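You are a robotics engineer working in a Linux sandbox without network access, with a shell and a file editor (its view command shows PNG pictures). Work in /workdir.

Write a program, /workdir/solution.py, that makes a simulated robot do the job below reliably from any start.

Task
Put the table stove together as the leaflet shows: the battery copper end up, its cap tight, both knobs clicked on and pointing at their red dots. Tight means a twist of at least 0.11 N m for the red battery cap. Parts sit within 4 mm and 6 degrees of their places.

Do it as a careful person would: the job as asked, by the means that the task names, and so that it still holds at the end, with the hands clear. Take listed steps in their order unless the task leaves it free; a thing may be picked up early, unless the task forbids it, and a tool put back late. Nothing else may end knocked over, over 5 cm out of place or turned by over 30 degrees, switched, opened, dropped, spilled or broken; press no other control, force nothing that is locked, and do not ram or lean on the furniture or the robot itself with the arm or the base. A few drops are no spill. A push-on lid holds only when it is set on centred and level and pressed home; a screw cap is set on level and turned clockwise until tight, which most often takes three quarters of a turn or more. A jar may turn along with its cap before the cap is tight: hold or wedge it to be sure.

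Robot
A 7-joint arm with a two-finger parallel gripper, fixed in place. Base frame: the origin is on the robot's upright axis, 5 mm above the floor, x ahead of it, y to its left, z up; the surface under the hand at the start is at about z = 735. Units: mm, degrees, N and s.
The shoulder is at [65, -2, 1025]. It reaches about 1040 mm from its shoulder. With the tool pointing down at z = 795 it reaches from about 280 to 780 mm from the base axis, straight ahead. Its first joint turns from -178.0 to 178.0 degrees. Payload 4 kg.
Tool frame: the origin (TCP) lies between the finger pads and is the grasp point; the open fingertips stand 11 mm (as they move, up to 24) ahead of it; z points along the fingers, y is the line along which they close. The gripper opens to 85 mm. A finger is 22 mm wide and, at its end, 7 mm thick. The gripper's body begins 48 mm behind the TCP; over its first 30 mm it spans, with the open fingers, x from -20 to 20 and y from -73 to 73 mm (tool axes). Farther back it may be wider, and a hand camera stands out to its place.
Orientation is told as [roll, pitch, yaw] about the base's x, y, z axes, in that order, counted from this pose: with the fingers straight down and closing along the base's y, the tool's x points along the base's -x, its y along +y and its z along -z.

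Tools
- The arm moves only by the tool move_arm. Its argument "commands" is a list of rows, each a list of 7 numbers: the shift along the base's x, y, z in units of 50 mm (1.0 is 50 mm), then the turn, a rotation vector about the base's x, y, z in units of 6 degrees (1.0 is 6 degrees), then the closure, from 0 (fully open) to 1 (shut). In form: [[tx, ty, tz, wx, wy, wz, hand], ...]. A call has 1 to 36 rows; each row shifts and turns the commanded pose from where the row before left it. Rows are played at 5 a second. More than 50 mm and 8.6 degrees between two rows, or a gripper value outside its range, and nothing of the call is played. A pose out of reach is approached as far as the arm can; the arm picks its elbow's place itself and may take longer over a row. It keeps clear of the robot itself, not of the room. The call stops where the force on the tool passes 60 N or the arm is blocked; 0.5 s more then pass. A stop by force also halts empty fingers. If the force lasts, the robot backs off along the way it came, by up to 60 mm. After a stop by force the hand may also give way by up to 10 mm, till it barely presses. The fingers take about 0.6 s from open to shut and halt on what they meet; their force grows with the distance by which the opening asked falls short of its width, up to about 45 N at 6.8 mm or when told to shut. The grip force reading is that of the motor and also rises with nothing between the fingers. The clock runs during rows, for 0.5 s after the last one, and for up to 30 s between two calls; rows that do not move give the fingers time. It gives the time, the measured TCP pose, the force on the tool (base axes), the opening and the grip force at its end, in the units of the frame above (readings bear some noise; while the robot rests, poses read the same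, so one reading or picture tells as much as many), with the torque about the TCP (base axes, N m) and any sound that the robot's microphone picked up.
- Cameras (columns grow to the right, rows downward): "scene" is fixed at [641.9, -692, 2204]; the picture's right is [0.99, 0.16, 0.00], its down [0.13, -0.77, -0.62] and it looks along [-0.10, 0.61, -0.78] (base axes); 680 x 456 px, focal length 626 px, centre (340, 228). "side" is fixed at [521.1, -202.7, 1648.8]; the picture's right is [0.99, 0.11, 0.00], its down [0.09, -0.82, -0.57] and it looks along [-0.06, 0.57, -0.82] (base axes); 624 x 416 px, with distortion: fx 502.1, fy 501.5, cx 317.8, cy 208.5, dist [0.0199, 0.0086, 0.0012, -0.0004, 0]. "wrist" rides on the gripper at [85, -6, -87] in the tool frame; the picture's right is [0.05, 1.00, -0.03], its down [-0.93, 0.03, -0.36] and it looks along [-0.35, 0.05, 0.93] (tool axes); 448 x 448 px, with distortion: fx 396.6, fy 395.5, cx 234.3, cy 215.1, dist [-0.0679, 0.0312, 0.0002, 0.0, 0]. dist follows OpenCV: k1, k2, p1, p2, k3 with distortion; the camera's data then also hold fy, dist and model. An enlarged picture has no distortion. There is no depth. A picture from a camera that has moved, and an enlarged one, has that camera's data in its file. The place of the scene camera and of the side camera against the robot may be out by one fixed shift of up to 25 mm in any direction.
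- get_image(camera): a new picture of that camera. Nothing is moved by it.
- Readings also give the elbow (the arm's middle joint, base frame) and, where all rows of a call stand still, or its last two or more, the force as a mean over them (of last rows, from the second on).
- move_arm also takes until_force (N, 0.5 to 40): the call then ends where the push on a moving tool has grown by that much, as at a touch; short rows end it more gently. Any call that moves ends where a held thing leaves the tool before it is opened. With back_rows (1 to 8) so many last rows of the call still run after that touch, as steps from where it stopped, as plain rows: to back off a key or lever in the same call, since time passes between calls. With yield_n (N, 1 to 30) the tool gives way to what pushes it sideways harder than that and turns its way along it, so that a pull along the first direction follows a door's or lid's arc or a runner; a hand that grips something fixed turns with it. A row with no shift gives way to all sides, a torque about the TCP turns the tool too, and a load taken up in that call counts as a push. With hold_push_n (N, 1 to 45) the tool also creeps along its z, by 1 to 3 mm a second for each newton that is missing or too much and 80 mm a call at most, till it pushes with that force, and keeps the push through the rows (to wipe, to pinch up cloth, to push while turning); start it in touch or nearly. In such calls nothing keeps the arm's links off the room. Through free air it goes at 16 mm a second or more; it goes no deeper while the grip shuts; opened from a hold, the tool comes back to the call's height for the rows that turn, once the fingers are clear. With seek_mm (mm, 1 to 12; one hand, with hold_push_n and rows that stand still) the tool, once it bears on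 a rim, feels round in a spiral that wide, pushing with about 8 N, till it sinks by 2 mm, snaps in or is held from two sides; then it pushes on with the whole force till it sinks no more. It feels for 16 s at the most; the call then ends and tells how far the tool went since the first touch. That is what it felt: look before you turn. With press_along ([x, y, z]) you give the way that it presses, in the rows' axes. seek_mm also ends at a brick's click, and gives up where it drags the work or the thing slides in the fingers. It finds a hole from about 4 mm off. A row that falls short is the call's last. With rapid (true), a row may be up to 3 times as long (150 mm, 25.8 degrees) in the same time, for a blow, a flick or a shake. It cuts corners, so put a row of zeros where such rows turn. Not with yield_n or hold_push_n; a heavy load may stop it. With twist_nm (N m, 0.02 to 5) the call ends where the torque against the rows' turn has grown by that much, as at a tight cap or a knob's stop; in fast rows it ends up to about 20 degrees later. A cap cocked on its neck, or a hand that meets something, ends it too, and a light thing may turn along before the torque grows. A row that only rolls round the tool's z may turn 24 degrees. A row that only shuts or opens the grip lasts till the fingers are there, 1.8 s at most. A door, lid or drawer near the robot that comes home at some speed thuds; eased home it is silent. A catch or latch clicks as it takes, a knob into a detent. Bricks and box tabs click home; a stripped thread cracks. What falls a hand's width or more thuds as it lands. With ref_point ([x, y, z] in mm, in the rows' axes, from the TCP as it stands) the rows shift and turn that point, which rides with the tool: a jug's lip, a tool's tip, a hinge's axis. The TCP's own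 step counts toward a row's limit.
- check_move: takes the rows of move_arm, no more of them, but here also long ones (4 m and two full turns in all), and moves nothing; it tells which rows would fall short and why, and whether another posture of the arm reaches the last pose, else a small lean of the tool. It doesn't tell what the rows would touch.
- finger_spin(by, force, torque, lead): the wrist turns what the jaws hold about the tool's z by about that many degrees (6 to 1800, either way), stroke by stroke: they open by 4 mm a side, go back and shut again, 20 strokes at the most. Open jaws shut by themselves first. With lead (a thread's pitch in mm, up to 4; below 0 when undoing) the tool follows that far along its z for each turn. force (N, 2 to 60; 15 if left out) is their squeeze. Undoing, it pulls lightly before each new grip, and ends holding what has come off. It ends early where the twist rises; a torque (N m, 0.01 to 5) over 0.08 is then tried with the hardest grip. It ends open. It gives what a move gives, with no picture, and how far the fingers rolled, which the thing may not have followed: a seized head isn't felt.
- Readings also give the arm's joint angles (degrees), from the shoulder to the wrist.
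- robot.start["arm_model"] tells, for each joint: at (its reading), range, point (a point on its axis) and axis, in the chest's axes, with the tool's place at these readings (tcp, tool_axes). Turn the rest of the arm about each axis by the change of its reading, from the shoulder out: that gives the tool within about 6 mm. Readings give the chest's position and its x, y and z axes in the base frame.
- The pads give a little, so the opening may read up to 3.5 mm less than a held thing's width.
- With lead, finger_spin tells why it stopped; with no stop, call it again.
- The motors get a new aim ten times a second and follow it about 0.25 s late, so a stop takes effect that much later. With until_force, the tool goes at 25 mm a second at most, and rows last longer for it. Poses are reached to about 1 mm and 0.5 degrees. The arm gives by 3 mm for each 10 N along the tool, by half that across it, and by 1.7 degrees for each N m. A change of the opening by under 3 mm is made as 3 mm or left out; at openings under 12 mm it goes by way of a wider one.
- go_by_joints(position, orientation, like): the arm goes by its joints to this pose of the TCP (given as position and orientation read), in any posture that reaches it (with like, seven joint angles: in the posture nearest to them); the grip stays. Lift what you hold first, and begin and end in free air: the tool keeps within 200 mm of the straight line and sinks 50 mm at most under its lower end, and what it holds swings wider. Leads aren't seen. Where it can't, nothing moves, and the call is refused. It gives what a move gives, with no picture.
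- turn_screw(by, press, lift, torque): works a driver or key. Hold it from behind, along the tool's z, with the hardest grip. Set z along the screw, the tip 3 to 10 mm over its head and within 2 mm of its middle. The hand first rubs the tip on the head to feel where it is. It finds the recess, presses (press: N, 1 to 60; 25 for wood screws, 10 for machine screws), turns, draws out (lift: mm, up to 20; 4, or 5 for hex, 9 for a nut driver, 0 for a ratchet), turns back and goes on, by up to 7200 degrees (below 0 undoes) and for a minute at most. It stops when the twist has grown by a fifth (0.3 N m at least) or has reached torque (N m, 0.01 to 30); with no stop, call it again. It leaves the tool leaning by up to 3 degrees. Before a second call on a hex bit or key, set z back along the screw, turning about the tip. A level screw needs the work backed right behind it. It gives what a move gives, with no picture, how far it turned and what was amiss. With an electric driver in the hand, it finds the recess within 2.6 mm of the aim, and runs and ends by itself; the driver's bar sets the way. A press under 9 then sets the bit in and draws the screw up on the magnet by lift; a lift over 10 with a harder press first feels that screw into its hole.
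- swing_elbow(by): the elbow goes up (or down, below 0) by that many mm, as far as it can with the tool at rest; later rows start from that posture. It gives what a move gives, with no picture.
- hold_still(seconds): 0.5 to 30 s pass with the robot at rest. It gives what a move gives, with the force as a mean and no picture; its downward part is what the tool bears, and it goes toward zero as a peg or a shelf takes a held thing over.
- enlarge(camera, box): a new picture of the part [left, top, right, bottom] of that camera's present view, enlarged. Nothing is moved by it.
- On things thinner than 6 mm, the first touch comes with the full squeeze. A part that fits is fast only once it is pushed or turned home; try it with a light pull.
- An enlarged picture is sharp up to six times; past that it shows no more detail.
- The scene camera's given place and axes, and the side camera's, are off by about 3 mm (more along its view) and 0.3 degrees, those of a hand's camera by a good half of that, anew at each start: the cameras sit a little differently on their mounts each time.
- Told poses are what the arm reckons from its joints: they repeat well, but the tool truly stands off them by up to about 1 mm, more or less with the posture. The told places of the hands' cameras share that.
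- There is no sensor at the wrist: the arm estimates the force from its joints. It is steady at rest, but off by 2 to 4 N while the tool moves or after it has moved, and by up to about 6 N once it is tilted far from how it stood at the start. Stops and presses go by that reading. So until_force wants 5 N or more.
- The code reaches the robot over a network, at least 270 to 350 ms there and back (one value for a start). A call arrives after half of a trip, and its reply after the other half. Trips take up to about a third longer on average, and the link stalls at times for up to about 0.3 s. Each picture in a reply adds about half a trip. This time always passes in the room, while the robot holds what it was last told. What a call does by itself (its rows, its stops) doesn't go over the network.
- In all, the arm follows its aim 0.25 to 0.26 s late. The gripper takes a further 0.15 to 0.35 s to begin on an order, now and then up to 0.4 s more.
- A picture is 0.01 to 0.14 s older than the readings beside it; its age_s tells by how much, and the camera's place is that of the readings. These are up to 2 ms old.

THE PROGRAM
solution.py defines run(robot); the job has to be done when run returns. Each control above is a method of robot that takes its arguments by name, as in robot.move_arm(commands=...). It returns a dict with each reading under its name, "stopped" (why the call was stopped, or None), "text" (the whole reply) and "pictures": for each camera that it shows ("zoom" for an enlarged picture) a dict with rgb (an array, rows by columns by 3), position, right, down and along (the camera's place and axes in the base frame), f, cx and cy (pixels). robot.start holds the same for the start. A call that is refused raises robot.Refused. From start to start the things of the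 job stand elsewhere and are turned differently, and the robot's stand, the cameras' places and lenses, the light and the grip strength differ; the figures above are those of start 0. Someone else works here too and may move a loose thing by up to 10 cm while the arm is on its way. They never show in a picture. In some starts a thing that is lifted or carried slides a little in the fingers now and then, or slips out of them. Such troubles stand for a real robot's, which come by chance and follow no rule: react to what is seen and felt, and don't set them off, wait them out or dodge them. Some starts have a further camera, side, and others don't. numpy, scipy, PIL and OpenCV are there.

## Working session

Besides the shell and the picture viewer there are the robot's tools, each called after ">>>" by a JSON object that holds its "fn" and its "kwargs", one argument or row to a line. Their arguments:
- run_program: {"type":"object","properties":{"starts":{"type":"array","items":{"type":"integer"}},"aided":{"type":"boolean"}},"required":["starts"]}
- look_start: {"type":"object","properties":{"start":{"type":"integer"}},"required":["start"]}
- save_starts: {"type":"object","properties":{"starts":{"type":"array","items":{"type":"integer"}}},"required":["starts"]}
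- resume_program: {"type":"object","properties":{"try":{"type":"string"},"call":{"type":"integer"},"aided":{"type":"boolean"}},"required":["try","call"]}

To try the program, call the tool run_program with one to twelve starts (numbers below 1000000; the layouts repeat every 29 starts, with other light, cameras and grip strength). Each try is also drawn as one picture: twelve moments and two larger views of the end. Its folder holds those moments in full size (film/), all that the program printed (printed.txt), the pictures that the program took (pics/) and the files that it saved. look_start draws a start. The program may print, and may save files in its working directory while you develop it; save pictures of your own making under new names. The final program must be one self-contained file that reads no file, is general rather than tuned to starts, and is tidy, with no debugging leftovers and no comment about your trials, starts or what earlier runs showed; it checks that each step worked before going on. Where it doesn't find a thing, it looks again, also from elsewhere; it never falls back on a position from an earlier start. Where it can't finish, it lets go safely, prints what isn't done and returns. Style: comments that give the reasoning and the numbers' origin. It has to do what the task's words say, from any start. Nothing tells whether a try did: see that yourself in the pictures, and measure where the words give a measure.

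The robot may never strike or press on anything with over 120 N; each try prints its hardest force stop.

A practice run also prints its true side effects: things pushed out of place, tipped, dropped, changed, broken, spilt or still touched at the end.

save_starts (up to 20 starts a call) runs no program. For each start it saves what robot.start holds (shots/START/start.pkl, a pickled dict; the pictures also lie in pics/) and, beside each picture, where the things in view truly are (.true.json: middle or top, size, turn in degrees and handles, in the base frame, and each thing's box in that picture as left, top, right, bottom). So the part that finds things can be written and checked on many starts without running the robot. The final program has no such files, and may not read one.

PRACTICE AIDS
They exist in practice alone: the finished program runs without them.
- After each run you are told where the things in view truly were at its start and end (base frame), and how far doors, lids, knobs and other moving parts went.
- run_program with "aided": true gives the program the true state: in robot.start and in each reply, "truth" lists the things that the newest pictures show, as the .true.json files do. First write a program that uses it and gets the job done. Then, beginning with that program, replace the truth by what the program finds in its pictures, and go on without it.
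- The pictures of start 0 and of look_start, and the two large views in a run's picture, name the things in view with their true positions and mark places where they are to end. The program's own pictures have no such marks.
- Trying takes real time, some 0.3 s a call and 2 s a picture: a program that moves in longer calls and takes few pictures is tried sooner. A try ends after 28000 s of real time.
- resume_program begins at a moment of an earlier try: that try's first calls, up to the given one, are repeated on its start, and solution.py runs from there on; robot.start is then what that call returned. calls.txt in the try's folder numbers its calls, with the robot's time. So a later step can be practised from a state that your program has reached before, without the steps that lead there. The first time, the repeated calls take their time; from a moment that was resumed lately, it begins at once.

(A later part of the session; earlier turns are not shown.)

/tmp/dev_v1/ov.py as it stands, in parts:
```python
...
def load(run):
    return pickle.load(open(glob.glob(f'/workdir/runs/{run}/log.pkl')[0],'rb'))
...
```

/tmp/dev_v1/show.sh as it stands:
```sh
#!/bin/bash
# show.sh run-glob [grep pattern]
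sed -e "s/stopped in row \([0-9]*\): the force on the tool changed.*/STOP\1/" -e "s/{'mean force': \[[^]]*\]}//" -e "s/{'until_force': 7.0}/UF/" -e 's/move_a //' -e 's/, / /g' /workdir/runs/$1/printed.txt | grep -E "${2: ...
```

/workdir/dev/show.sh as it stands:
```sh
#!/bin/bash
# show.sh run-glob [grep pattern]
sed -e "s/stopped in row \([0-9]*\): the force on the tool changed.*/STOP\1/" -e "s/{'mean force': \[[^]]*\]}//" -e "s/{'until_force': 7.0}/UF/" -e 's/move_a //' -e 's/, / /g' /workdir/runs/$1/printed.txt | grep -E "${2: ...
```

```bash
cd /workdir/dev && cat at.sh && ./at.sh 016_start1 255 385 190 | grep -v '^  v.* search' | head -150
```

```text
#!/bin/bash
# at.sh run from to [width]
./show.sh $1 . ${4:-170} | awk -v a=$2 -v b=$3 '/^   #/{n=substr($1,2)+0} n>=a && n<=b'
   #256 520.8 n2 {'until_force': 14.0} p[393.2 300.6 848.5] o[0.1 0.4 -138.4] F[-0.3 -1.5 -1.8] T[0.04 -0.16 0.21] g11.5/35.9 j[ 7 45  4]  
   #257 523.9 n12 UF p[393.2 300.4 834.3] o[0.1 0.4 -138.4] F[0.2 -1.8 -0.3] T[0.2 -0.09 0.2] g11.5/35.5 j[ 7 42  5] STOP10
   #258 526.3 n7 {'hold_push_n': 20 'press_along': [0 0 -1]} p[393.5 300.6 834.1] o[0.1 0.5 -138.4] F[-3.7 -5.7 19.3] T[0.1 0.08 0.15] g11.5/35.4 j[ 7 42  5]  
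   #259 528.7 n7 {'hold_push_n': 32 'press_along': [0 0 -1]} p[393.0 300.3 833.0] o[0.1 0.6 -138.4] F[-6.3 -7.7 31.5] T[-0.01 0.15 0.2] g11.5/35.9 j[ 7 42  5]  {'heard': 'snap'}
   #260 531.0 n1  p[393.0 300.3 833.0] o[0.0 0.6 -138.4] F[0.5 -2.2 -0.8] T[0.25 -0.11 0.16] g23.5/0.1 j[ 6 42  5]  
   #261 532.7 n3  p[393.4 300.1 861.8] o[-0.1 0.4 -138.4] F[-0.7 0.4 -3.4] T[-0.15 -0.35 0.16] g23.5/0.0 j[ 7 47  4]  
   #262 534.1 n2  p[392.4 299.5 877.8] o[0.0 0.7 -138.4] F[-0.4 -0.4 0.5] T[0.07 -0.3 -0.02] g23.5/0.1 j[ 7 49  4]  
  v84 see_seated knob q0.87 s1.00 c1.0 at[393.5 299.8 807.3] tilt 0.1 d[-0.2  0.  -0.2] [-0.1  0.  -0.2] err[-0.5 -1.2  0.3] truetilt 0
> do battery #263
   #264 538.0 n10  p[596.6 145.1 930.5] o[-0.1 -0.1 -164.8] F[0.4 -0.3 -1.9] T[-0.12 -0.14 0.06] g23.5/0.1 j[14 70  7]  
  v86 inspect battery q0.92 s1.00 c0.9 at[571.  155.5 764.8] tilt 0.1 d[2.1 0.2 5. ] [-0.3  0.2 -0. ] err[-2.  -0.5 -2.2] truetilt 0
> plan  #266
  plan 5.3s ('cost 0.00' 'width 13.8' 'lean pick 0 drop 0' array([-0.  -0.  61.9]))
   #267 547.9 n6  p[571.0 156.6 848.8] o[0.2 -0.1 -150.2] F[0.6 -0.6 -0.1] T[-0.06 -0.18 0.17] g26.8/0.1 j[11 55 19]  
  v87 pick battery q0.87 s1.00 c1.0 at[571.6 155.2 765.7] tilt 0.2 d[-0.2 -0.4 -1.3] [-0.2  0.  -0. ] err[-1.4 -0.8 -1.3] truetilt 0
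   #269 551.9 n3 UF p[572.6 155.7 803.6] o[-0.2 -0.1 -149.9] F[0.8 -0.7 2.7] T[0.16 0.06 0.21] g26.8/0.1 j[10 49 21]  
   #270 553.7 n1  p[572.8 155.7 803.9] o[-0.1 0.0 -149.9] F[1.0 -0.8 2.9] T[0.17 0.07 0.19] g13.5/36.3 j[10 49 21]  
   #271 555.5 n1 {'until_force': 14.0} p[572.8 154.7 823.6] o[-0.1 0.0 -149.9] F[1.1 -1.2 -1.6] T[0.09 -0.08 0.06] g13.5/35.9 j[10 52 20]  
   #272 558.6 n10  p[450.3 247.7 910.7] o[0.0 0.0 -138.3] F[0.2 -1.7 -1.3] T[0.12 -0.09 0.11] g13.5/36.0 j[ 7 56 13]  
  v88 after battery q0.68 s0.93 c1.0 at[449.8 246.9 872.6] tilt 0.4 d[-0.5 -0.8 -1.2] [ 0.   0.4 -0. ] err[-1.2 -1.1 -1.4] truetilt 1
  v88 line_up well q0.78 s1.00 c1.0 at[451.  247.9 799.3] tilt 0.0 d[ 0.2  0.4 -0.4] [-0.  0.  0.] 
   #274 561.9 n2 {'until_force': 14.0} p[451.4 248.0 881.3] o[0.2 0.4 -138.4] F[0.8 -1.8 -1.6] T[0.13 -0.11 0.11] g13.5/35.8 j[ 7 51 14]  
  v89 after battery q0.71 s0.93 c1.0 at[450.9 247.1 843.1] tilt 0.5 d[-0.3 -0.2 -0.1] [ 0.3 -0.1  0. ] err[-1.1 -1.9 -0.9] truetilt 1
  v89 line_up well q0.72 s0.81 c1.0 at[450.8 247.4 799.4] tilt 0.0 d[-0.2 -0.4 -0.3] [-0.  0. -0.] 
   #276 564.2 n2 {'until_force': 14.0} p[451.5 249.0 873.0] o[0.5 -0.2 -138.4] F[0.7 -0.4 -0.3] T[0.0 -0.06 0.25] g13.5/35.2 j[ 7 51 13]  
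   #277 570.4 n27 UF p[451.3 249.0 830.4] o[0.7 0.3 -138.3] F[0.6 -1.3 0.0] T[0.09 0.03 0.24] g13.5/36.0 j[ 6 43 13] STOP26
   #278 572.0 n1  p[451.4 248.9 830.4] o[0.7 0.3 -138.3] F[0.5 -1.5 -0.4] T[0.13 -0.02 0.25] g26.5/0.0 j[ 6 43 13]  
   #279 573.4 n2  p[450.9 249.8 876.1] o[0.6 0.2 -138.3] F[1.0 -0.8 -0.5] T[-0.01 0.08 0.03] g26.5/0.1 j[ 7 51 12]  
  v90 see_seated battery q0.82 s0.44 c1.0 at[451.7 247.8 789.1] tilt 0.3 d[0.9 0.4 0.6] [-0.3  0.   0. ] err[-0.3 -0.2  0.1] truetilt 0
> do battery cap #280
   #281 577.5 n11  p[622.0 6.8 919.3] o[-0.3 0.0 -165.1] F[2.2 -2.9 -2.0] T[0.22 0.18 0.12] g26.5/0.1 j[13 68 21]  
  v92 inspect battery cap q0.84 s1.00 c1.0 at[599.2  20.3 752.9] tilt 0.3 d[1.3 0.3 3.3] [ 1.1 -0.7 -0. ] err[-0.8  0.3 -0.1] truetilt 0
> plan  #283
  plan 0.5s ('cost 0.00' 'width 30.3' 'lean pick 0 drop 0' array([-0.  -0.  31.2]))
   #284 582.7 n6  p[598.7 20.5 818.1] o[0.0 -0.2 -150.0] F[-0.3 -0.2 -0.5] T[-0.12 -0.22 0.04] g42.0/0.0 j[10 52 35]  
  v93 pick battery cap q0.85 s1.00 c1.0 at[599.4  19.5 752.9] tilt 0.3 d[ 0.2 -0.7  0.1] [-0.3  0.   0. ] err[-0.6 -0.5 -0.1] truetilt 0
   #286 586.6 n3 UF p[599.5 19.7 773.2] o[0.1 0.2 -150.1] F[1.0 -1.5 -0.9] T[0.13 -0.04 0.13] g42.0/0.1 j[ 9 46 35]  
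   #287 588.8 n1  p[599.7 19.8 773.7] o[0.1 0.3 -150.1] F[1.2 -1.4 -0.9] T[0.14 -0.01 0.12] g30.0/35.6 j[ 9 46 35]  
   #288 590.7 n1 {'until_force': 14.0} p[600.1 19.0 794.2] o[0.1 0.3 -150.1] F[-0.6 -1.7 -2.2] T[0.19 -0.25 0.0] g30.0/35.9 j[ 9 48 35]  
   #289 594.3 n13  p[450.8 248.5 887.6] o[0.2 -0.2 -108.1] F[0.0 -1.0 -1.5] T[0.1 -0.08 0.08] g30.0/35.8 j[-2 53 38]  
  v94 after battery cap q0.78 s0.94 c0.7 at[450.9 247.4 866.6] tilt 0.9 d[ 0.1 -1.  -0.7] [-0.7  0.2 -0. ] err[-0.1 -0.6  0.6] truetilt 0
  v94 line_up well q0.78 s0.91 c0.7 at[451.1 247.3 799.3] tilt 0.0 d[ 0.3 -0.1 -0.4] [-0. -0.  0.] 
   #291 597.6 n2 {'until_force': 14.0} p[450.4 248.1 857.8] o[-0.1 0.9 -108.6] F[-0.5 -1.5 -0.2] T[0.18 -0.29 -0.02] g30.0/35.0 j[-2 47 39]  
  v95 after battery cap q0.78 s0.92 c0.7 at[450.9 247.7 836.9] tilt 0.3 d[0.4 0.3 0.2] [ 0.1 -0.  -0. ] err[-0.1 -1.3 -0.1] truetilt 1
  v95 line_up well q0.73 s0.62 c1.0 at[451.3 247.4 799.9] tilt 0.1 d[0.2 0.1 0.2] [0.1 0.  0. ] 
   #293 599.9 n2 {'until_force': 14.0} p[451.1 247.6 850.0] o[0.0 0.2 -108.1] F[-0.3 -0.3 0.2] T[-0.06 -0.18 0.17] g30.0/36.1 j[-2 47 39]  
   #294 603.0 n16 UF p[450.8 247.7 834.9] o[-0.1 0.9 -108.6] F[1.5 -1.1 1.2] T[0.21 0.15 0.13] g30.0/36.1 j[-2 44 38] STOP10
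   #295 604.7 n1  p[450.9 247.7 835.0] o[-0.1 0.9 -108.6] F[1.3 -1.2 1.1] T[0.2 0.09 0.13] g42.8/0.0 j[-2 44 39]  
   #296 606.3 n3  p[450.1 247.2 879.7] o[-0.1 0.9 -108.6] F[-0.2 -0.5 -2.5] T[-0.13 -0.26 -0.01] g42.8/0.1 j[-3 50 38]  
  v96 see_seated battery cap q0.88 s1.00 c1.0 at[451.  247.4 813.9] tilt 0.4 d[-0.2 -0.   5.1] [-0.4 -0.1 -0. ] err[ 0.  -0.6 -0.1] truetilt 0
> screw_tight  #297
   #298 609.9 n4  p[451.3 247.6 879.0] o[0.1 0.0 -105.2] F[-1.0 -1.1 0.7] T[-0.01 -0.28 0.13] g42.8/0.1 j[-3 51 40]  
   #299 612.9 n2 {'until_force': 14.0} p[451.1 247.3 834.5] o[0.1 0.0 -104.7] F[-0.9 0.2 -1.6] T[-0.26 -0.24 0.17] g42.8/0.1 j[-3 44 40]  
  v97 screw_tight battery cap q0.81 s1.00 c0.8 at[451.3 247.6 814.2] tilt 0.0 d[0.3 0.3 0.3] [-0.  0. -0.] err[ 0.3 -0.4  0.2] truetilt 0
   #301 615.3 n1  p[450.9 247.4 834.8] o[0.0 0.0 -104.7] F[-1.7 0.1 -1.6] T[-0.2 -0.19 0.12] g30.5/36.3 j[-3 44 40]  
   #302 618.8 n12 {'twist_nm': 0.4} p[450.2 248.7 834.0] o[0.3 -0.2 164.8] F[-2.8 -0.6 1.6] T[-0.06 -0.13 0.15] g30.5/36.1 j[ 22  47 -32]  
   #303 620.6 n1  p[450.2 248.8 834.0] o[0.4 -0.2 164.7] F[0.7 -0.3 -1.2] T[-0.02 -0.08 0.16] g42.0/0.1 j[ 22  47 -32]  
   #304 624.4 n14  p[452.2 246.6 834.1] o[0.0 0.1 -104.7] F[0.1 -0.2 -0.1] T[0.06 -0.04 0.06] g42.0/0.1 j[-4 44 40]  
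  v98 screw_tight battery cap q0.80 s1.00 c0.8 at[451.1 247.4 813.6] tilt 0.0 d[-0.2 -0.2 -0.6] [-0. -0.  0.] err[ 0.1 -0.6  0.6] truetilt 0
   #306 627.3 n1  p[450.8 247.0 834.4] o[-0.3 0.1 -104.7] F[-3.5 -0.4 0.8] T[-0.01 -0.08 0.17] g30.5/35.8 j[-5 45 40]  
   #307 630.8 n12 {'twist_nm': 0.4} p[449.9 248.8 833.9] o[-0.2 -0.4 165.4] F[-6.0 2.0 3.8] T[0.07 -0.09 0.14] g30.5/36.1 j[ 20  46 -31]  
   #308 632.6 n1  p[449.9 248.7 834.0] o[-0.3 -0.4 165.3] F[0.2 0.5 -0.9] T[-0.1 -0.14 0.12] g42.0/0.0 j[ 20  46 -31]  
   #309 636.4 n14  p[454.0 244.9 832.6] o[0.3 0.4 -105.2] F[0.8 -0.6 -0.5] T[0.03 0.01 0.03] g42.0/0.0 j[-5 44 39]  
  v99 screw_tight battery cap q0.79 s1.00 c0.8 at[451.5 247.6 813.1] tilt 0.0 d[ 0.4  0.2 -0.5] [-0. -0. -0.] err[ 0.5 -0.4  0.1] truetilt 0
   #311 639.0 n1  p[450.4 246.1 833.0] o[-0.1 0.5 -105.0] F[-6.5 -1.8 0.8] T[0.24 -0.09 0.16] g30.0/35.2 j[-6 44 40]  
   #312 642.5 n12 {'twist_nm': 0.4} p[449.4 249.0 832.6] o[0.2 -0.9 164.8] F[-9.9 -1.8 4.1] T[0.28 -0.11 0.07] g30.0/36.1 j[ 20  47 -32]  
   #313 644.6 n1  p[449.4 249.0 832.7] o[0.1 -0.9 164.8] F[-0.1 -2.4 -0.6] T[0.17 -0.26 0.06] g42.0/0.0 j[ 20  47 -32]  
   #314 648.5 n14  p[457.0 245.5 832.6] o[0.2 1.0 -105.3] F[-1.3 1.3 -0.1] T[-0.09 0.07 0.02] g42.5/1.0 j[-6 43 39]  
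  v100 screw_tight battery cap q0.79 s0.98 c0.8 at[451.  247.3 812.9] tilt 0.0 d[-0.4 -0.3 -0.3] [-0.  0.  0.] err[ 0.  -0.7 -0.1] truetilt 0
   #316 651.4 n1  p[451.0 247.3 833.5] o[-0.5 0.8 -104.8] F[-10.1 1.1 1.9] T[0.17 -0.02 0.14] g29.5/35.5 j[-7 44 40]  
   #317 654.9 n12 {'twist_nm': 0.4} p[450.4 248.6 832.9] o[0.2 -0.9 164.7] F[-12.2 3.4 3.1] T[0.24 0.05 0.02] g29.5/35.9 j[ 19  47 -33]  
   #318 657.0 n1  p[450.4 248.6 833.0] o[0.3 -1.0 164.7] F[-0.2 -0.7 -2.3] T[0.04 -0.23 0.0] g42.8/0.1 j[ 19  47 -33]  
   #319 660.9 n14  p[456.9 244.2 831.3] o[0.3 1.0 -105.2] F[-0.8 0.5 0.4] T[0.06 0.05 0.02] g43.2/1.0 j[-7 43 39]  
  v101 screw_tight battery cap q0.79 s1.00 c0.8 at[451.2 247.3 812.6] tilt 0.0 d[ 0.1  0.  -0.3] [-0.  0.  0.] err[ 0.2 -0.7 -0.4] truetilt 0
   #321 663.6 n1  p[450.7 246.5 832.0] o[-0.4 0.8 -104.5] F[-12.0 0.8 5.5] T[0.11 0.17 0.14] g29.5/35.9 j[-8 44 39]  
   #322 667.3 n13 {'twist_nm': 0.4} p[449.8 248.8 831.5] o[0.4 -0.8 164.9] F[-13.2 1.6 -1.2] T[0.65 0.19 0.04] g29.5/36.0 j[ 18  47 -34]  
   #323 669.3 n1  p[449.8 248.8 831.6] o[0.4 -0.8 164.9] F[-0.2 -3.0 -3.3] T[0.25 -0.15 -0.02] g42.8/0.1 j[ 18  47 -34]  
   #324 673.2 n14  p[457.1 244.2 832.8] o[0.2 1.0 -105.1] F[-1.4 1.3 -1.9] T[-0.06 0.32 0.1] g43.2/1.7 j[-8 43 39]  
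  v102 screw_tight battery cap q0.79 s0.99 c0.8 at[451.2 247.5 812.7] tilt 0.0 d[0.1 0.2 0.1] [-0.  0. -0.] err[ 0.2 -0.5 -0.3] truetilt 0
   #326 675.5 n1  p[450.7 245.7 834.1] o[-0.5 0.7 -104.8] F[-12.4 2.0 3.5] T[0.0 0.3 0.07] g29.5/35.8 j[-8 44 39]  
   #327 679.0 n12 {'twist_nm': 0.4} p[449.7 248.9 833.5] o[0.6 -1.1 165.3] F[-17.8 1.6 8.5] T[0.26 0.13 0.12] g29.5/35.6 j[ 18  48 -34]  
   #328 681.2 n1  p[449.7 248.9 833.6] o[0.6 -1.1 165.4] F[0.3 -1.4 -1.1] T[0.03 -0.15 0.1] g42.8/0.0 j[ 18  47 -34]  
   #329 685.0 n14  p[458.0 246.3 830.3] o[0.0 1.6 -105.7] F[-3.3 2.7 -0.9] T[0.22 0.29 0.08] g43.5/3.2 j[-9 43 38]  
  v103 screw_tight battery cap q0.79 s1.00 c0.8 at[451.2 247.1 812.6] tilt 0.1 d[ 0.  -0.3 -0.2] [-0.1  0.  -0. ] err[ 0.2 -0.9 -0.4] truetilt 0
   #331 687.5 n1  p[451.6 248.3 831.6] o[-0.8 1.3 -105.2] F[-13.7 1.8 4.6] T[0.51 0.46 0.06] g29.5/35.9 j[-9 44 38]  
   #332 690.9 n12 {'twist_nm': 0.4} p[452.2 248.2 831.4] o[0.5 -1.1 165.2] F[-12.6 4.5 3.6] T[0.44 0.32 -0.06] g29.5/35.8 j[ 17  47 -34]  
   #333 693.0 n1  p[452.2 248.3 831.5] o[0.6 -1.1 165.3] F[1.3 -1.1 -0.1] T[0.02 0.04 -0.04] g42.8/0.1 j[ 17  47 -34]  
   #334 696.8 n14  p[457.4 244.3 832.2] o[0.4 1.2 -105.9] F[-4.1 2.3 -1.7] T[0.2 -0.06 -0.03] g43.5/2.7 j[-9 43 37]  
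  v104 screw_tight battery cap q0.78 s1.00 c0.8 at[451.4 247.6 813.1] tilt 0.0 d[0.2 0.5 0.6] [-0.  0. -0.] err[ 0.4 -0.4  0.1] truetilt 0
   #336 699.7 n1  p[451.0 246.3 833.4] o[-0.3 1.3 -105.4] F[-16.5 4.5 4.1] T[0.25 0.05 0.09] g29.5/35.7 j[-9 43 37]  
   #337 703.1 n12 {'twist_nm': 0.4} p[450.1 248.7 833.0] o[0.4 -1.4 165.2] F[-16.7 4.8 3.5] T[0.56 0.01 0.01] g29.5/35.7 j[ 17  47 -34]  
   #338 705.0 n1  p[450.1 248.8 833.0] o[0.5 -1.4 165.4] F[-0.3 -1.0 -2.4] T[0.09 -0.27 0.03] g42.8/0.1 j[ 17  48 -34]  
   #339 708.9 n14  p[457.7 244.6 831.7] o[-0.1 1.6 -105.8] F[-3.9 4.9 -0.7] T[-0.08 0.4 -0.01] g44.0/3.9 j[-10  43  38]  
  v105 screw_tight battery cap q0.81 s1.00 c0.8 at[451.6 247.4 813. ] tilt 0.0 d[ 0.2 -0.2 -0.1] [-0. -0. -0.] err[-0.4 -0.6  0. ] truetilt 0
   #341 711.2 n1  p[451.4 247.0 832.7] o[-0.8 1.3 -105.1] F[-14.4 6.3 2.2] T[0.11 0.45 0.0] g30.0/35.8 j[-10  44  38]  
   #342 715.9 n12 {'twist_nm': 0.4} p[451.3 248.7 832.4] o[0.5 -1.2 164.9] F[-18.9 3.8 5.6] T[0.83 -0.06 -0.02] g29.5/35.8 j[ 16  47 -35]  
   #343 717.9 n1  p[451.2 248.8 832.5] o[0.6 -1.2 164.9] F[-0.3 -3.3 -2.3] T[0.39 -0.2 -0.05] g42.8/0.0 j[ 16  47 -35]  
   #344 721.7 n14  p[457.6 243.8 832.0] o[0.2 1.2 -105.7] F[-7.7 4.4 -0.4] T[0.05 0.19 0.02] g44.0/4.3 j[-10  43  37]  
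  v106 screw_tight battery cap q0.81 s1.00 c0.8 at[451.4 247.2 813.1] tilt 0.0 d[-0.2 -0.2  0.1] [-0.  0. -0.] err[-0.6 -0.8  0.1] truetilt 0
   #346 724.6 n1  p[451.2 246.0 833.2] o[-0.7 1.2 -105.0] F[-14.6 5.9 4.5] T[0.22 0.56 0.12] g30.5/35.2 j[-10  44  38]  
   #347 728.0 n12 {'twist_nm': 0.4} p[451.8 248.7 833.2] o[0.7 -1.4 164.9] F[-18.1 7.3 5.4] T[0.33 0.01 -0.07] g29.5/35.2 j[ 16  48 -35]  
   #348 730.1 n1  p[451.8 248.7 833.3] o[0.8 -1.4 165.0] F[-0.5 0.3 -1.4] T[-0.21 -0.16 -0.09] g42.8/0.1 j[ 16  48 -35]  
   #349 733.9 n14  p[457.2 242.9 831.2] o[-0.2 1.6 -105.8] F[-5.5 2.9 -1.6] T[-0.09 0.29 0.14] g44.0/3.7 j[-10  43  37]  
  v107 screw_tight battery cap q0.81 s1.00 c0.8 at[451.7 247.4 813.1] tilt 0.0 d[0.3 0.2 0.1] [-0.  0. -0.] err[-0.3 -0.6  0.1] truetilt 0
   #351 736.8 n1  p[451.1 244.5 832.5] o[-0.8 1.1 -105.3] F[-16.3 1.0 3.5] T[0.52 0.46 0.21] g30.5/35.2 j[-10  44  37]  
   #352 740.2 n12 {'twist_nm': 0.4} p[458.8 250.5 832.1] o[0.3 -0.5 165.1] F[-6.9 9.5 1.1] T[0.32 -0.23 0.2] g30.5/35.2 j[ 16  47 -35]  
   #353 742.2 n1  p[458.8 250.5 832.1] o[0.1 -0.5 165.2] F[-1.0 0.4 -0.5] T[-0.22 -0.37 0.16] g42.5/0.1 j[ 16  47 -35]  
   #354 746.0 n14  p[456.4 240.1 832.7] o[1.3 0.8 -105.9] F[-0.5 -0.7 -2.0] T[-0.07 -0.21 0.08] g42.5/0.1 j[-9 42 35]  
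   #355 747.4 n2  p[454.2 246.2 833.4] o[0.0 -0.1 -105.3] F[3.8 -4.5 -0.3] T[0.16 -0.45 -0.03] g42.8/2.4 j[-9 45 36]  
  v108 screw_tight battery cap q0.08 s1.00 c0.4 at[452.7 249.8 811. ] tilt 0.0 d[ 1.   2.4 -2.1] [-0.  0.  0.] err[-9.3 -0.2 -2. ] truetilt 0
battery cap: the battery cap doesn't get tight
   #357 750.2 n1  p[454.5 246.1 833.4] o[0.1 -0.1 -105.3] F[-0.4 -2.6 -0.1] T[0.26 -0.41 0.0] g47.2/0.0 j[-9 45 36]  
   #358 751.8 n3  p[450.6 247.2 878.4] o[0.2 -0.1 -105.3] F[-1.2 -0.7 -2.1] T[0.11 -0.34 -0.03] g47.2/0.1 j[-10  51  36]  
   #359 753.8 n5  p[464.7 241.5 930.0] o[-0.3 -0.1 -119.7] F[-0.5 0.1 -3.8] T[-0.08 -0.15 0.12] g47.2/0.1 j[-7 61 26]  
  v109 see_seated battery cap q0.12 s1.00 c0.6 at[456.1 249.1 808.5] tilt 2.7 d[ 4.9  1.7 -0.3] [1.1 2.4 0. ] err[-5.9 -0.9 -4.5] truetilt 0
   #361 756.3 n4  p[474.8 255.5 964.5] o[-0.1 0.3 -120.2] F[-1.6 -0.6 -1.4] T[-0.12 -0.24 0.11] g47.2/0.2 j[-7 67 25]  
  v111 inspect battery cap q0.85 s1.00 c0.8 at[461.  248.2 812.7] tilt 0.6 d[1.5 2.5 2.6] [ 16.9 -11.    0.2] err[-1.  -1.8 -0.3] truetilt 0
> plan  #363
  plan 0.5s ('cost 0.00' 'width 30.3' 'lean pick 0 drop 0' array([-0.  -0.  31.2]))
   #364 761.6 n9  p[461.2 248.8 877.8] o[0.0 0.0 -164.8] F[1.6 -1.1 -2.9] T[0.04 0.07 0.16] g42.5/0.0 j[  3  52 -14]  
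  v112 pick battery cap q0.88 s1.00 c0.8 at[460.6 248.9 813.1] tilt 0.3 d[-0.5  0.7  0.3] [-0.1  0.3 -0. ] err[-1.4 -1.1  0.1] truetilt 0
   #366 765.3 n3 UF p[459.8 249.0 833.4] o[0.0 0.0 -164.8] F[0.6 1.2 -0.4] T[-0.26 -0.12 0.15] g42.5/0.0 j[  3  45 -14]  
   #367 767.6 n1  p[459.8 249.3 833.8] o[0.0 0.0 -164.8] F[0.5 2.1 -0.2] T[-0.2 -0.07 0.13] g30.5/35.7 j[  3  45 -14]  
   #368 769.2 n1 {'until_force': 14.0} p[457.8 248.8 833.9] o[0.0 -0.3 -164.7] F[-3.0 1.1 0.1] T[-0.24 -0.02 0.08] g30.5/35.5 j[  3  46 -14] STOP1
battery cap: the battery cap didn't come up
   #369 770.6 n1  p[460.2 248.6 834.1] o[0.0 -0.3 -164.8] F[1.2 0.4 -1.0] T[-0.09 0.11 0.03] g42.5/0.1 j[  3  46 -14]  
   #370 772.2 n3  p[461.0 249.0 879.3] o[0.0 -0.3 -164.8] F[-1.4 0.4 -1.9] T[-0.12 -0.25 0.07] g42.5/0.1 j[  3  53 -14]  
   #371 774.2 n5  p[455.6 233.9 930.2] o[-0.1 0.2 -165.2] F[-0.4 0.3 -2.4] T[-0.04 -0.01 -0.04] g42.5/0.1 j[  3  59 -14]  
  v113 see_seated battery cap q0.86 s1.00 c0.9 at[458.8 248.5 812.9] tilt 0.3 d[7.6 1.1 4. ] [-0.2  0.2  0. ] err[-1.2 -0.5 -0.1] truetilt 0
   #373 776.9 n5  p[484.2 237.5 964.1] o[-0.1 0.2 -165.2] F[-0.1 0.4 -1.7] T[-0.13 -0.03 0.11] g42.5/0.0 j[  4  67 -13]  
  v115 inspect battery cap q0.88 s1.00 c0.9 at[458.8 248.4 812.9] tilt 0.3 d[ 1.  -0.   2.3] [-1.3  0.   0. ] err[-1.2 -0.6 -0.1] truetilt 0
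> plan  #375
  plan 0.5s ('cost 0.00' 'width 30.3' 'lean pick 0 drop 0' array([-0.  -0.  31.2]))
   #376 781.8 n6  p[458.3 247.7 878.3] o[0.0 -0.2 -164.8] F[-0.3 0.0 -2.2] T[-0.08 -0.17 0.13] g42.5/0.2 j[  3  52 -15]  
  v116 pick battery cap q0.85 s1.00 c0.8 at[458.8 248.5 812.8] tilt 0.4 d[-0.   0.1 -0. ] [-0.1  0.4  0. ] err[-1.2 -0.5 -0.2] truetilt 0
   #378 785.5 n3 UF p[459.0 249.2 833.5] o[0.0 -0.3 -164.8] F[0.1 -0.7 -0.4] T[0.12 -0.13 0.14] g42.5/0.0 j[  2  46 -15]  
   #379 787.6 n1  p[459.4 249.2 834.0] o[0.4 -0.1 -164.8] F[1.7 -0.8 -1.6] T[0.07 0.05 0.05] g30.5/36.2 j[  3  46 -15]  
   #380 789.3 n1 {'until_force': 14.0} p[456.7 248.8 833.8] o[0.4 -0.4 -164.7] F[-2.3 -0.8 -1.5] T[-0.17 0.26 0.19] g30.5/35.9 j[  3  46 -15] STOP1
battery cap: the battery cap didn't come up
   #381 791.3 n1  p[456.8 248.8 834.0] o[0.4 -0.4 -164.7] F[1.8 0.8 -1.1] T[-0.26 0.08 0.21] g42.5/0.1 j[  3  46 -15]  
   #382 792.6 n2  p[459.2 250.2 879.2] o[0.3 0.2 -164.7] F[0.8 -1.2 0.0] T[0.14 -0.05 0.0] g42.5/0.2 j[  3  52 -16]  
   #383 796.4 n14  p[561.3 131.6 1250.1] o[15.2 23.6 -166.5] F[2.3 -0.2 -0.7] T[0.0 0.2 0.08] g85.2/0.0 j[ 10  87 -11]  
```

```bash
cd /workdir/dev && export OMP_NUM_THREADS=1 OPENBLAS_NUM_THREADS=1 && cat > capt.py <<'EOF'
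import pickle,sys
L=pickle.load(open(f'/workdir/runs/{sys.argv[1]}/log.pkl','rb'))
vs=sorted({f['view'] for f in L['fits'] if f['tag']=='screw_tight'})
for i in vs:
    v=L['views'][i]
    f=[f for f in L['fits'] if f['view']==i][0]
    print(i,v['call'],[(x['centre'],x['yaw'],x['tilt']) for x in v['truth'] if x['name'] in('red battery cap','table stove')], round(f['pose'][2,3],2))
EOF
python3 capt.py 016_start1; python3 capt.py 016_start9; python3 capt.py 016_start10
```

```text
97 300 [([427.0, 392.0, 774.0], -48.0, 0), ([451.0, 248.0, 814.0], -97.0, 0)] 803.36
98 305 [([427.0, 392.0, 774.0], -48.0, 0), ([451.0, 248.0, 813.0], 173.0, 0)] 802.74
99 310 [([427.0, 392.0, 774.0], -48.0, 0), ([451.0, 248.0, 813.0], 84.0, 0)] 802.25
100 315 [([427.0, 392.0, 774.0], -48.0, 0), ([451.0, 248.0, 813.0], 30.0, 0)] 801.99
101 320 [([427.0, 392.0, 774.0], -48.0, 0), ([451.0, 248.0, 813.0], 0.0, 0)] 801.73
102 325 [([427.0, 392.0, 774.0], -48.0, 0), ([451.0, 248.0, 813.0], -1.0, 0)] 801.85
103 330 [([427.0, 392.0, 774.0], -48.0, 0), ([451.0, 248.0, 813.0], 0.0, 0)] 801.69
104 335 [([427.0, 392.0, 774.0], -48.0, 0), ([451.0, 248.0, 813.0], 31.0, 0)] 802.27
105 340 [([427.0, 392.0, 774.0], -48.0, 0), ([452.0, 248.0, 813.0], 64.0, 0)] 802.14
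106 345 [([427.0, 392.0, 774.0], -48.0, 0), ([452.0, 248.0, 813.0], 99.0, 0)] 802.21
107 350 [([427.0, 392.0, 774.0], -48.0, 0), ([452.0, 248.0, 813.0], 138.0, 0)] 802.29
108 356 [([433.0, 392.0, 774.0], -47.0, 0), ([462.0, 250.0, 813.0], 104.0, 0)] 800.15
117 366 [([403.0, 426.0, 790.0], -39.0, 0), ([450.0, 289.0, 829.0], -38.0, 0)] 818.25
118 371 [([403.0, 426.0, 790.0], -39.0, 0), ([450.0, 289.0, 829.0], -129.0, 0)] 817.86
119 376 [([403.0, 426.0, 790.0], -39.0, 0), ([450.0, 289.0, 829.0], 140.0, 0)] 817.38
120 381 [([404.0, 426.0, 790.0], -39.0, 0), ([450.0, 289.0, 828.0], 50.0, 0)] 816.44
121 386 [([404.0, 426.0, 790.0], -39.0, 0), ([450.0, 289.0, 828.0], -41.0, 0)] 816.15
122 391 [([404.0, 426.0, 790.0], -39.0, 0), ([450.0, 289.0, 827.0], -133.0, 0)] 815.59
123 396 [([404.0, 426.0, 790.0], -39.0, 0), ([450.0, 289.0, 827.0], 136.0, 0)] 815.14
124 401 [([404.0, 426.0, 790.0], -39.0, 0), ([450.0, 289.0, 826.0], 46.0, 0)] 814.63
125 406 [([404.0, 426.0, 790.0], -39.0, 0), ([450.0, 289.0, 826.0], -38.0, 0)] 814.06
126 411 [([404.0, 426.0, 790.0], -39.0, 0), ([450.0, 289.0, 825.0], -73.0, 0)] 814.15
127 416 [([404.0, 426.0, 790.0], -39.0, 0), ([451.0, 289.0, 825.0], -107.0, 0)] 813.88
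128 421 [([404.0, 426.0, 790.0], -39.0, 0), ([451.0, 289.0, 825.0], -134.0, 0)] 813.74
129 426 [([404.0, 426.0, 790.0], -39.0, 0), ([451.0, 289.0, 825.0], -165.0, 0)] 813.63
130 431 [([404.0, 426.0, 790.0], -39.0, 0), ([451.0, 289.0, 825.0], 168.0, 0)] 813.45
131 436 [([404.0, 426.0, 790.0], -39.0, 0), ([451.0, 289.0, 825.0], 135.0, 0)] 813.16
132 441 [([404.0, 426.0, 790.0], -39.0, 0), ([451.0, 289.0, 824.0], 105.0, 0)] 813.08
133 446 [([404.0, 426.0, 790.0], -39.0, 0), ([451.0, 289.0, 824.0], 77.0, 0)] 812.92
134 451 [([404.0, 426.0, 790.0], -39.0, 0), ([451.0, 289.0, 824.0], 54.0, 0)] 812.94
135 456 [([404.0, 426.0, 790.0], -39.0, 0), ([451.0, 289.0, 824.0], 18.0, 0)] 812.51
136 461 [([404.0, 426.0, 790.0], -39.0, 0), ([451.0, 289.0, 824.0], -19.0, 0)] 812.36
137 466 [([404.0, 426.0, 790.0], -39.0, 0), ([451.0, 289.0, 824.0], -42.0, 0)] 812.36
138 471 [([404.0, 426.0, 790.0], -39.0, 0), ([451.0, 289.0, 823.0], -74.0, 0)] 812.02
94 287 [([522.0, 390.0, 772.0], 137.0, 0), ([485.0, 525.0, 808.0], -123.0, 0)] 797.44
95 292 [([522.0, 390.0, 772.0], 137.0, 0), ([485.0, 525.0, 808.0], 148.0, 0)] 796.99
96 297 [([522.0, 390.0, 772.0], 137.0, 0), ([485.0, 525.0, 807.0], 59.0, 0)] 796.72
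97 302 [([522.0, 390.0, 772.0], 137.0, 0), ([485.0, 525.0, 807.0], -32.0, 0)] 796.08
98 307 [([522.0, 390.0, 772.0], 137.0, 0), ([485.0, 525.0, 806.0], -121.0, 0)] 795.67
99 312 [([522.0, 390.0, 772.0], 137.0, 0), ([485.0, 525.0, 806.0], 149.0, 0)] 795.05
100 317 [([522.0, 390.0, 772.0], 137.0, 0), ([485.0, 525.0, 805.0], 59.0, 0)] 794.51
101 322 [([522.0, 390.0, 772.0], 137.0, 0), ([485.0, 525.0, 805.0], -31.0, 0)] 794.25
102 327 [([522.0, 390.0, 772.0], 137.0, 0), ([485.0, 525.0, 804.0], -122.0, 0)] 793.6
103 332 [([522.0, 390.0, 772.0], 137.0, 0), ([485.0, 525.0, 804.0], 149.0, 0)] 793.17
104 337 [([522.0, 390.0, 772.0], 137.0, 0), ([485.0, 525.0, 804.0], 59.0, 0)] 792.66
105 342 [([522.0, 390.0, 772.0], 137.0, 0), ([485.0, 525.0, 803.0], 46.0, 0)] 792.54
106 347 [([522.0, 390.0, 772.0], 137.0, 0), ([485.0, 525.0, 803.0], 49.0, 0)] 792.88
```

```bash
cd /workdir/dev && ./at.sh 016_start9 176 225 200 | grep -v '^  v.* search' | head -60; ./at.sh 016_start9 314 345 200 | grep -v '^  v.* search' | head -60
```

```text
   #178 375.8 n15  p[271.7 743.2 863.6] o[-1.8 12.4 -114.8] F[-1.5 2.0 -0.8] T[-0.26 -0.16 0.13] g17.5/0.0 j[-1 75 -9]  
  v60 pick pot stand q0.62 s0.93 c1.0 at[293.2 795.2 783.1] tilt 6.2 d[-0.2 -1.2  0.6] [0.  0.7 0.1] err[ 0.2  0.2 -0.9] truetilt 6
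   #180 379.7 n3 UF p[274.4 751.3 821.0] o[-2.2 12.0 -114.9] F[-0.9 1.2 2.3] T[-0.23 -0.04 0.08] g17.5/0.1 j[-1 73 -9]  
   #181 381.4 n1  p[274.6 751.3 821.4] o[-2.0 12.0 -114.9] F[-0.5 1.9 2.9] T[-0.32 -0.1 0.12] g6.1/35.9 j[-1 74 -9]  
   #182 383.2 n1 {'until_force': 14.0} p[274.2 750.3 840.8] o[-2.2 11.9 -114.9] F[-0.4 0.1 -0.3] T[-0.11 0.1 0.0] g6.1/36.5 j[-1 77 -9]  
   #183 385.5 n13  p[282.2 701.2 940.5] o[-0.9 11.8 -126.1] F[-1.7 1.1 2.0] T[-0.2 -0.05 0.04] g0.0/29.4 j[  1  79 -20] stopped in row 5: the held thing left the tool; the commanded pose is now the me
pot stand: the arm stopped in row 5: the held thing left the tool; the commanded pose is now the measured one
   #184 386.8 n1  p[282.2 701.2 940.4] o[-0.9 11.7 -126.1] F[-1.8 1.2 2.5] T[-0.23 -0.09 0.05] g0.0/29.7 j[  1  79 -20]  
   #185 388.4 n1  p[282.2 701.2 940.6] o[-0.9 11.8 -126.1] F[-1.7 0.9 2.4] T[-0.18 -0.09 0.04] g16.7/0.0 j[  1  79 -20]  
   #186 390.1 n2  p[276.9 693.5 985.3] o[-0.9 11.8 -126.1] F[-1.2 0.3 1.4] T[-0.12 -0.09 0.04] g16.7/0.0 j[  1  85 -20]  
   #187 392.7 n8  p[346.8 700.9 958.6] o[-12.3 8.3 -165.8] F[-1.4 -0.6 0.5] T[0.0 0.04 0.02] g16.7/0.0 j[  4  80 -51]  
  v62 inspect pot stand q0.60 s0.58 c1.0 at[264.5 718.8 786.7] tilt 0.4 d[0.  0.1 0.1] [-0.1 -0.   0.1] err[-0.5  1.8 -1.3] truetilt 0
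   #190 415.6 n18  p[759.3 294.7 923.9] o[-14.9 -2.8 105.0] F[-0.8 1.2 0.6] T[-0.23 0.0 0.01] g16.7/0.0 j[ 19  73 -92]  
  v64 inspect pot stand q0.33 s0.88 c1.0 at[792.  354.5 789.4] tilt 6.6 d[ 2.5  3.9 -8.3] [ 5.8 -4.7  0.2] err[-1.  -3.5  1.4] truetilt 10
> plan  #192
  plan 0.0s ('cost 0.55' 'width 5.0' 'lean pick 17 drop 24' array([-37.   37.   61.4]))
   #193 433.5 n15  p[735.2 348.3 869.0] o[5.5 15.4 -160.6] F[0.0 1.4 1.1] T[-0.2 0.05 0.06] g16.7/0.0 j[  8  66 -12]  
  v65 pick pot stand q0.66 s0.94 c1.0 at[793.4 358.5 787.1] tilt 10.0 d[-1.3 -0.6  0.8] [-0.3  0.1  0.1] err[ 0.4  0.5 -0.9] truetilt 10
   #195 437.6 n3 UF p[747.5 347.4 826.4] o[5.5 15.9 -160.6] F[-1.9 -0.1 1.1] T[-0.04 -0.16 0.03] g16.7/0.1 j[  8  62 -12]  
   #196 439.2 n1  p[747.5 347.6 826.7] o[5.5 16.0 -160.6] F[-1.3 -0.3 0.3] T[-0.04 -0.16 0.01] g6.1/35.9 j[  8  62 -12]  
   #197 441.1 n1 {'until_force': 14.0} p[746.6 348.2 846.7] o[5.5 15.8 -160.6] F[0.1 0.1 -3.3] T[-0.08 0.04 -0.17] g6.1/35.9 j[  8  65 -11]  
   #198 445.7 n17  p[311.9 492.8 929.9] o[0.2 23.9 -174.3] F[1.0 0.7 -1.0] T[-0.04 0.37 0.02] g6.1/36.2 j[ 23  50 -73]  
  v66 after pot stand q0.63 s0.88 c1.0 at[363.5 497.9 896.2] tilt 0.7 d[-0.3  0.1 -0.9] [-0.   0.6 -0. ] err[ 0.5  0.9 -0.8] truetilt 1
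  v66 line_up drip bowl q0.92 s0.64 c0.5 at[363.8 498.8 816.4] tilt 0.0 d[ 0.3 -0.5  0.1] [ 0. -0.  0.] err[ 0.8  0.8 -0.6] truetilt 0
   #200 449.1 n2 {'until_force': 14.0} p[311.8 493.6 898.4] o[0.1 24.5 -173.9] F[0.6 0.3 -0.1] T[-0.1 0.43 0.14] g6.1/36.6 j[ 23  44 -74]  
  v67 after pot stand q0.64 s0.88 c1.0 at[363.9 499.3 866.1] tilt 0.1 d[0.2 0.2 0.9] [0. 0. 0.] err[-0.1  0.3 -0.9] truetilt 0
  v67 line_up drip bowl q0.96 s0.61 c0.6 at[363.6 498.7 816.6] tilt 0.0 d[-0.2 -0.1  0.4] [ 0. -0.  0.] err[ 0.6  0.7 -0.4] truetilt 0
   #202 451.6 n2 {'until_force': 14.0} p[311.9 492.9 889.4] o[0.0 24.8 -173.9] F[-1.2 0.1 -1.3] T[-0.15 0.14 -0.05] g6.1/36.0 j[ 23  43 -75]  
   #203 455.5 n14 UF p[311.2 493.5 870.3] o[0.0 24.6 -174.4] F[-1.3 2.2 -0.4] T[-0.26 0.08 -0.01] g6.1/35.7 j[ 23  41 -76] STOP14
   #204 457.1 n1  p[311.3 493.7 870.5] o[-0.1 24.6 -174.5] F[-0.6 1.2 -0.1] T[-0.14 -0.08 0.02] g16.7/0.1 j[ 23  41 -76]  
   #205 458.8 n3  p[292.8 491.6 911.5] o[-0.1 24.6 -174.5] F[1.3 2.3 1.2] T[-0.36 0.35 -0.22] g16.7/0.1 j[ 24  46 -77]  
  v68 see_seated pot stand q0.63 s0.82 c1.0 at[363.7 499.3 837.7] tilt 0.1 d[0.1 0.5 0.2] [ 0.1 -0.  -0.6] err[ 0.7  1.3 -0.3] truetilt 0
> do pot stand #206
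   #207 462.6 n9  p[380.8 438.7 960.6] o[0.1 0.1 150.2] F[-0.9 1.4 1.5] T[-0.09 -0.09 0.13] g16.7/0.0 j[ 20  73 -74]  
   #209 482.8 n7  p[495.3 344.3 960.4] o[-0.1 0.0 149.7] F[-0.9 1.3 -0.3] T[-0.24 -0.17 0.02] g16.7/0.1 j[ 20  74 -59]  
pot stand: the pot stand wasn't found
   #211 497.9 n12  p[562.9 174.1 1251.5] o[16.3 30.7 -159.2] F[1.6 1.0 0.5] T[-0.19 0.3 -0.2] g84.7/0.0 j[ 19  75 -12]  
   #216 503.6 n7  p[499.5 304.2 1248.4] o[9.8 30.6 -141.5] F[-0.8 0.7 0.3] T[-0.18 -0.07 0.02] g84.7/0.0 j[11 73 -4]  
   #221 509.3 n7  p[402.7 411.1 1246.4] o[2.9 31.0 -124.2] F[-0.1 1.6 1.7] T[-0.31 0.23 -0.05] g84.7/0.0 j[ 7 72  6]  
   #314 724.9 n1  p[451.6 289.5 846.2] o[-0.5 -0.6 -129.3] F[0.1 1.8 3.4] T[-0.21 -0.02 0.28] g25.8/0.0 j[ 2 50 16]  
   #315 726.4 n2  p[451.9 290.0 891.0] o[-0.5 -0.6 -129.3] F[-0.9 0.6 2.6] T[-0.1 -0.13 0.07] g25.8/0.1 j[ 2 57 16]  
  v102 see_seated battery q0.74 s0.47 c1.0 at[450.7 289.2 804.6] tilt 0.0 d[-0.   0.3  0.9] [-0.  0. -0.] err[-0.3  0.2 -0.4] truetilt 0
> do battery cap #316
   #317 730.5 n11  p[653.0 89.4 905.6] o[-0.3 0.3 -149.7] F[-0.6 1.5 0.3] T[-0.23 0.0 0.02] g25.8/0.1 j[ 8 71 26]  
  v104 inspect battery cap q0.79 s0.98 c0.9 at[602.4  77.9 758.4] tilt 0.1 d[1.3 0.7 2. ] [ 0.7 -1.2 -0. ] err[ 0.4 -0.1 -1.6] truetilt 0
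> plan  #319
  plan 0.5s ('cost 0.00' 'width 30.2' 'lean pick 0 drop 0' array([ 0.   0.  31.2]))
   #320 735.8 n6  p[602.2 79.0 823.5] o[0.1 -0.2 -150.2] F[-1.5 0.8 0.3] T[-0.05 -0.17 0.2] g42.2/0.1 j[ 8 53 27]  
  v105 pick battery cap q0.83 s1.00 c0.7 at[602.3  77.4 758.9] tilt 0.2 d[ 0.1 -0.4  0.9] [-0.   0.2  0. ] err[ 0.3 -0.6 -1.1] truetilt 0
   #322 739.8 n3 UF p[601.8 76.1 781.7] o[0.1 -0.2 -150.2] F[-1.6 0.6 0.5] T[-0.19 -0.15 0.02] g42.2/0.5 j[ 8 48 28] STOP3
battery cap: the fingers met something beside the battery cap
   #323 741.5 n1  p[601.6 76.2 781.6] o[0.1 -0.2 -150.2] F[-1.8 0.9 0.1] T[-0.23 -0.19 0.02] g46.0/0.1 j[ 8 48 28]  
   #324 743.1 n3  p[601.9 76.3 826.8] o[0.1 -0.2 -150.2] F[-1.3 1.4 0.3] T[-0.23 -0.32 0.06] g46.0/0.0 j[ 8 54 27]  
   #325 745.5 n6  p[650.1 88.7 909.7] o[0.1 -0.2 -150.2] F[0.2 2.1 1.4] T[-0.29 0.0 0.09] g46.0/0.1 j[ 8 72 25]  
  v107 inspect battery cap q0.78 s1.00 c0.9 at[602.1  78.1 758.6] tilt 0.3 d[1.  0.6 1.6] [ 1.1 -1.4 -0. ] err[ 0.1  0.1 -1.4] truetilt 0
> plan  #327
  plan 0.5s ('cost 0.00' 'width 30.2' 'lean pick 0 drop 0' array([ 0.  -0.  31.2]))
   #328 751.7 n13  p[601.8 78.3 823.8] o[-0.1 0.2 -75.2] F[-0.9 0.5 2.9] T[-0.02 -0.02 0.02] g42.2/0.0 j[-10  53  90]  
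  v108 pick battery cap q0.85 s1.00 c1.0 at[603.   77.2 758.8] tilt 0.3 d[ 1.2 -0.7  0.8] [ 0.  -0.3  0. ] err[ 1.  -0.8 -1.2] truetilt 0
   #330 755.7 n3 UF p[604.2 76.3 781.3] o[0.4 0.1 -75.3] F[-1.7 1.0 7.0] T[-0.16 -0.33 0.22] g42.6/0.7 j[-9 48 90]  
   #331 757.4 n1  p[605.0 76.2 782.9] o[0.5 -0.1 -75.7] F[-1.7 0.5 9.2] T[-0.2 -0.07 0.19] g30.4/36.7 j[-9 48 89]  
   #332 759.3 n1 {'until_force': 14.0} p[603.2 76.5 798.0] o[0.1 0.0 -75.6] F[0.3 1.2 0.5] T[-0.31 0.23 0.03] g30.4/37.1 j[-10  50  90]  
   #333 763.0 n13  p[450.4 289.4 903.8] o[0.1 -0.1 -54.1] F[-1.8 2.7 2.1] T[-0.34 -0.18 0.02] g30.4/36.6 j[-18  58  80]  
  v109 after battery cap q0.81 s0.96 c0.3 at[449.6 290.3 879.9] tilt 0.3 d[-0.8  0.9 -3.5] [-0.2 -0.1 -0. ] err[ 0.6 -0.7 -0.1] truetilt 1
  v109 line_up well q0.76 s0.85 c0.9 at[450.8 288.8 814.7] tilt 0.0 d[ 0.1 -0.2 -0.1] [-0. -0.  0.] 
   #335 767.0 n2 {'until_force': 14.0} p[451.7 287.2 874.9] o[0.2 0.4 -54.1] F[-1.2 1.2 2.0] T[-0.06 -0.13 0.29] g30.4/36.9 j[-18  54  80]  
  v110 after battery cap q0.80 s0.99 c0.3 at[450.8 288.7 851.8] tilt 0.3 d[-0.   0.4  0.7] [0.  0.1 0. ] err[ 0.8 -0.3 -0.2] truetilt 1
  v110 line_up well q0.71 s0.60 c1.0 at[450.8 288.8 815.1] tilt 0.0 d[0.  0.1 0.2] [-0. -0.  0.] 
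   #337 769.6 n2 {'until_force': 14.0} p[451.5 287.6 868.0] o[0.0 -0.1 -54.1] F[-1.2 0.5 1.2] T[0.09 -0.16 0.35] g30.4/37.2 j[-17  53  79]  
   #338 773.0 n16 UF p[452.0 287.4 852.8] o[0.2 0.4 -54.1] F[-1.1 1.4 3.0] T[-0.15 -0.08 0.26] g30.4/36.8 j[-17  50  79] STOP11
   #339 774.8 n1 {'until_force': 14.0} p[451.9 287.4 852.3] o[0.2 0.5 -54.1] F[-1.4 3.2 1.8] T[-0.44 -0.22 0.34] g30.4/36.8 j[-17  50  79] STOP1
battery cap: the battery cap doesn't go in
   #340 776.1 n1  p[451.9 287.4 852.3] o[0.2 0.4 -54.1] F[-1.5 3.1 0.5] T[-0.44 -0.24 0.33] g30.4/37.1 j[-17  50  79]  
   #341 778.9 n2 {'until_force': 14.0} p[451.8 287.6 898.0] o[0.3 0.4 -54.1] F[-1.4 2.2 0.4] T[-0.25 -0.13 -0.17] g30.4/36.6 j[-19  57  80]  
> set_aside  #341
   #342 784.1 n18  p[263.5 715.7 817.9] o[0.0 -10.8 44.8] F[-2.0 -0.1 1.8] T[0.03 -0.08 0.03] g29.6/36.9 j[-32  72 136]  
   #343 786.3 swing_ n0 {'by': 300} p[263.3 715.8 819.0] o[0.0 -10.8 44.8] F[-3.3 -0.3 0.0] T[-0.03 -0.24 -0.03] g29.6/36.5 j[ -9  69 144]  {'out of reach approached as far as the arm can': 'row 1'}
   #344 789.9 n12 UF p[263.7 715.7 796.0] o[0.0 -10.8 44.8] F[-0.6 1.7 2.7] T[-0.38 -0.03 0.13] g29.6/36.7 j[ -9  66 143] STOP12
   #345 791.3 n1  p[263.7 715.7 795.9] o[0.0 -10.8 44.8] F[-0.7 1.8 2.1] T[-0.33 -0.04 0.13] g42.9/0.0 j[ -9  66 143]  
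```

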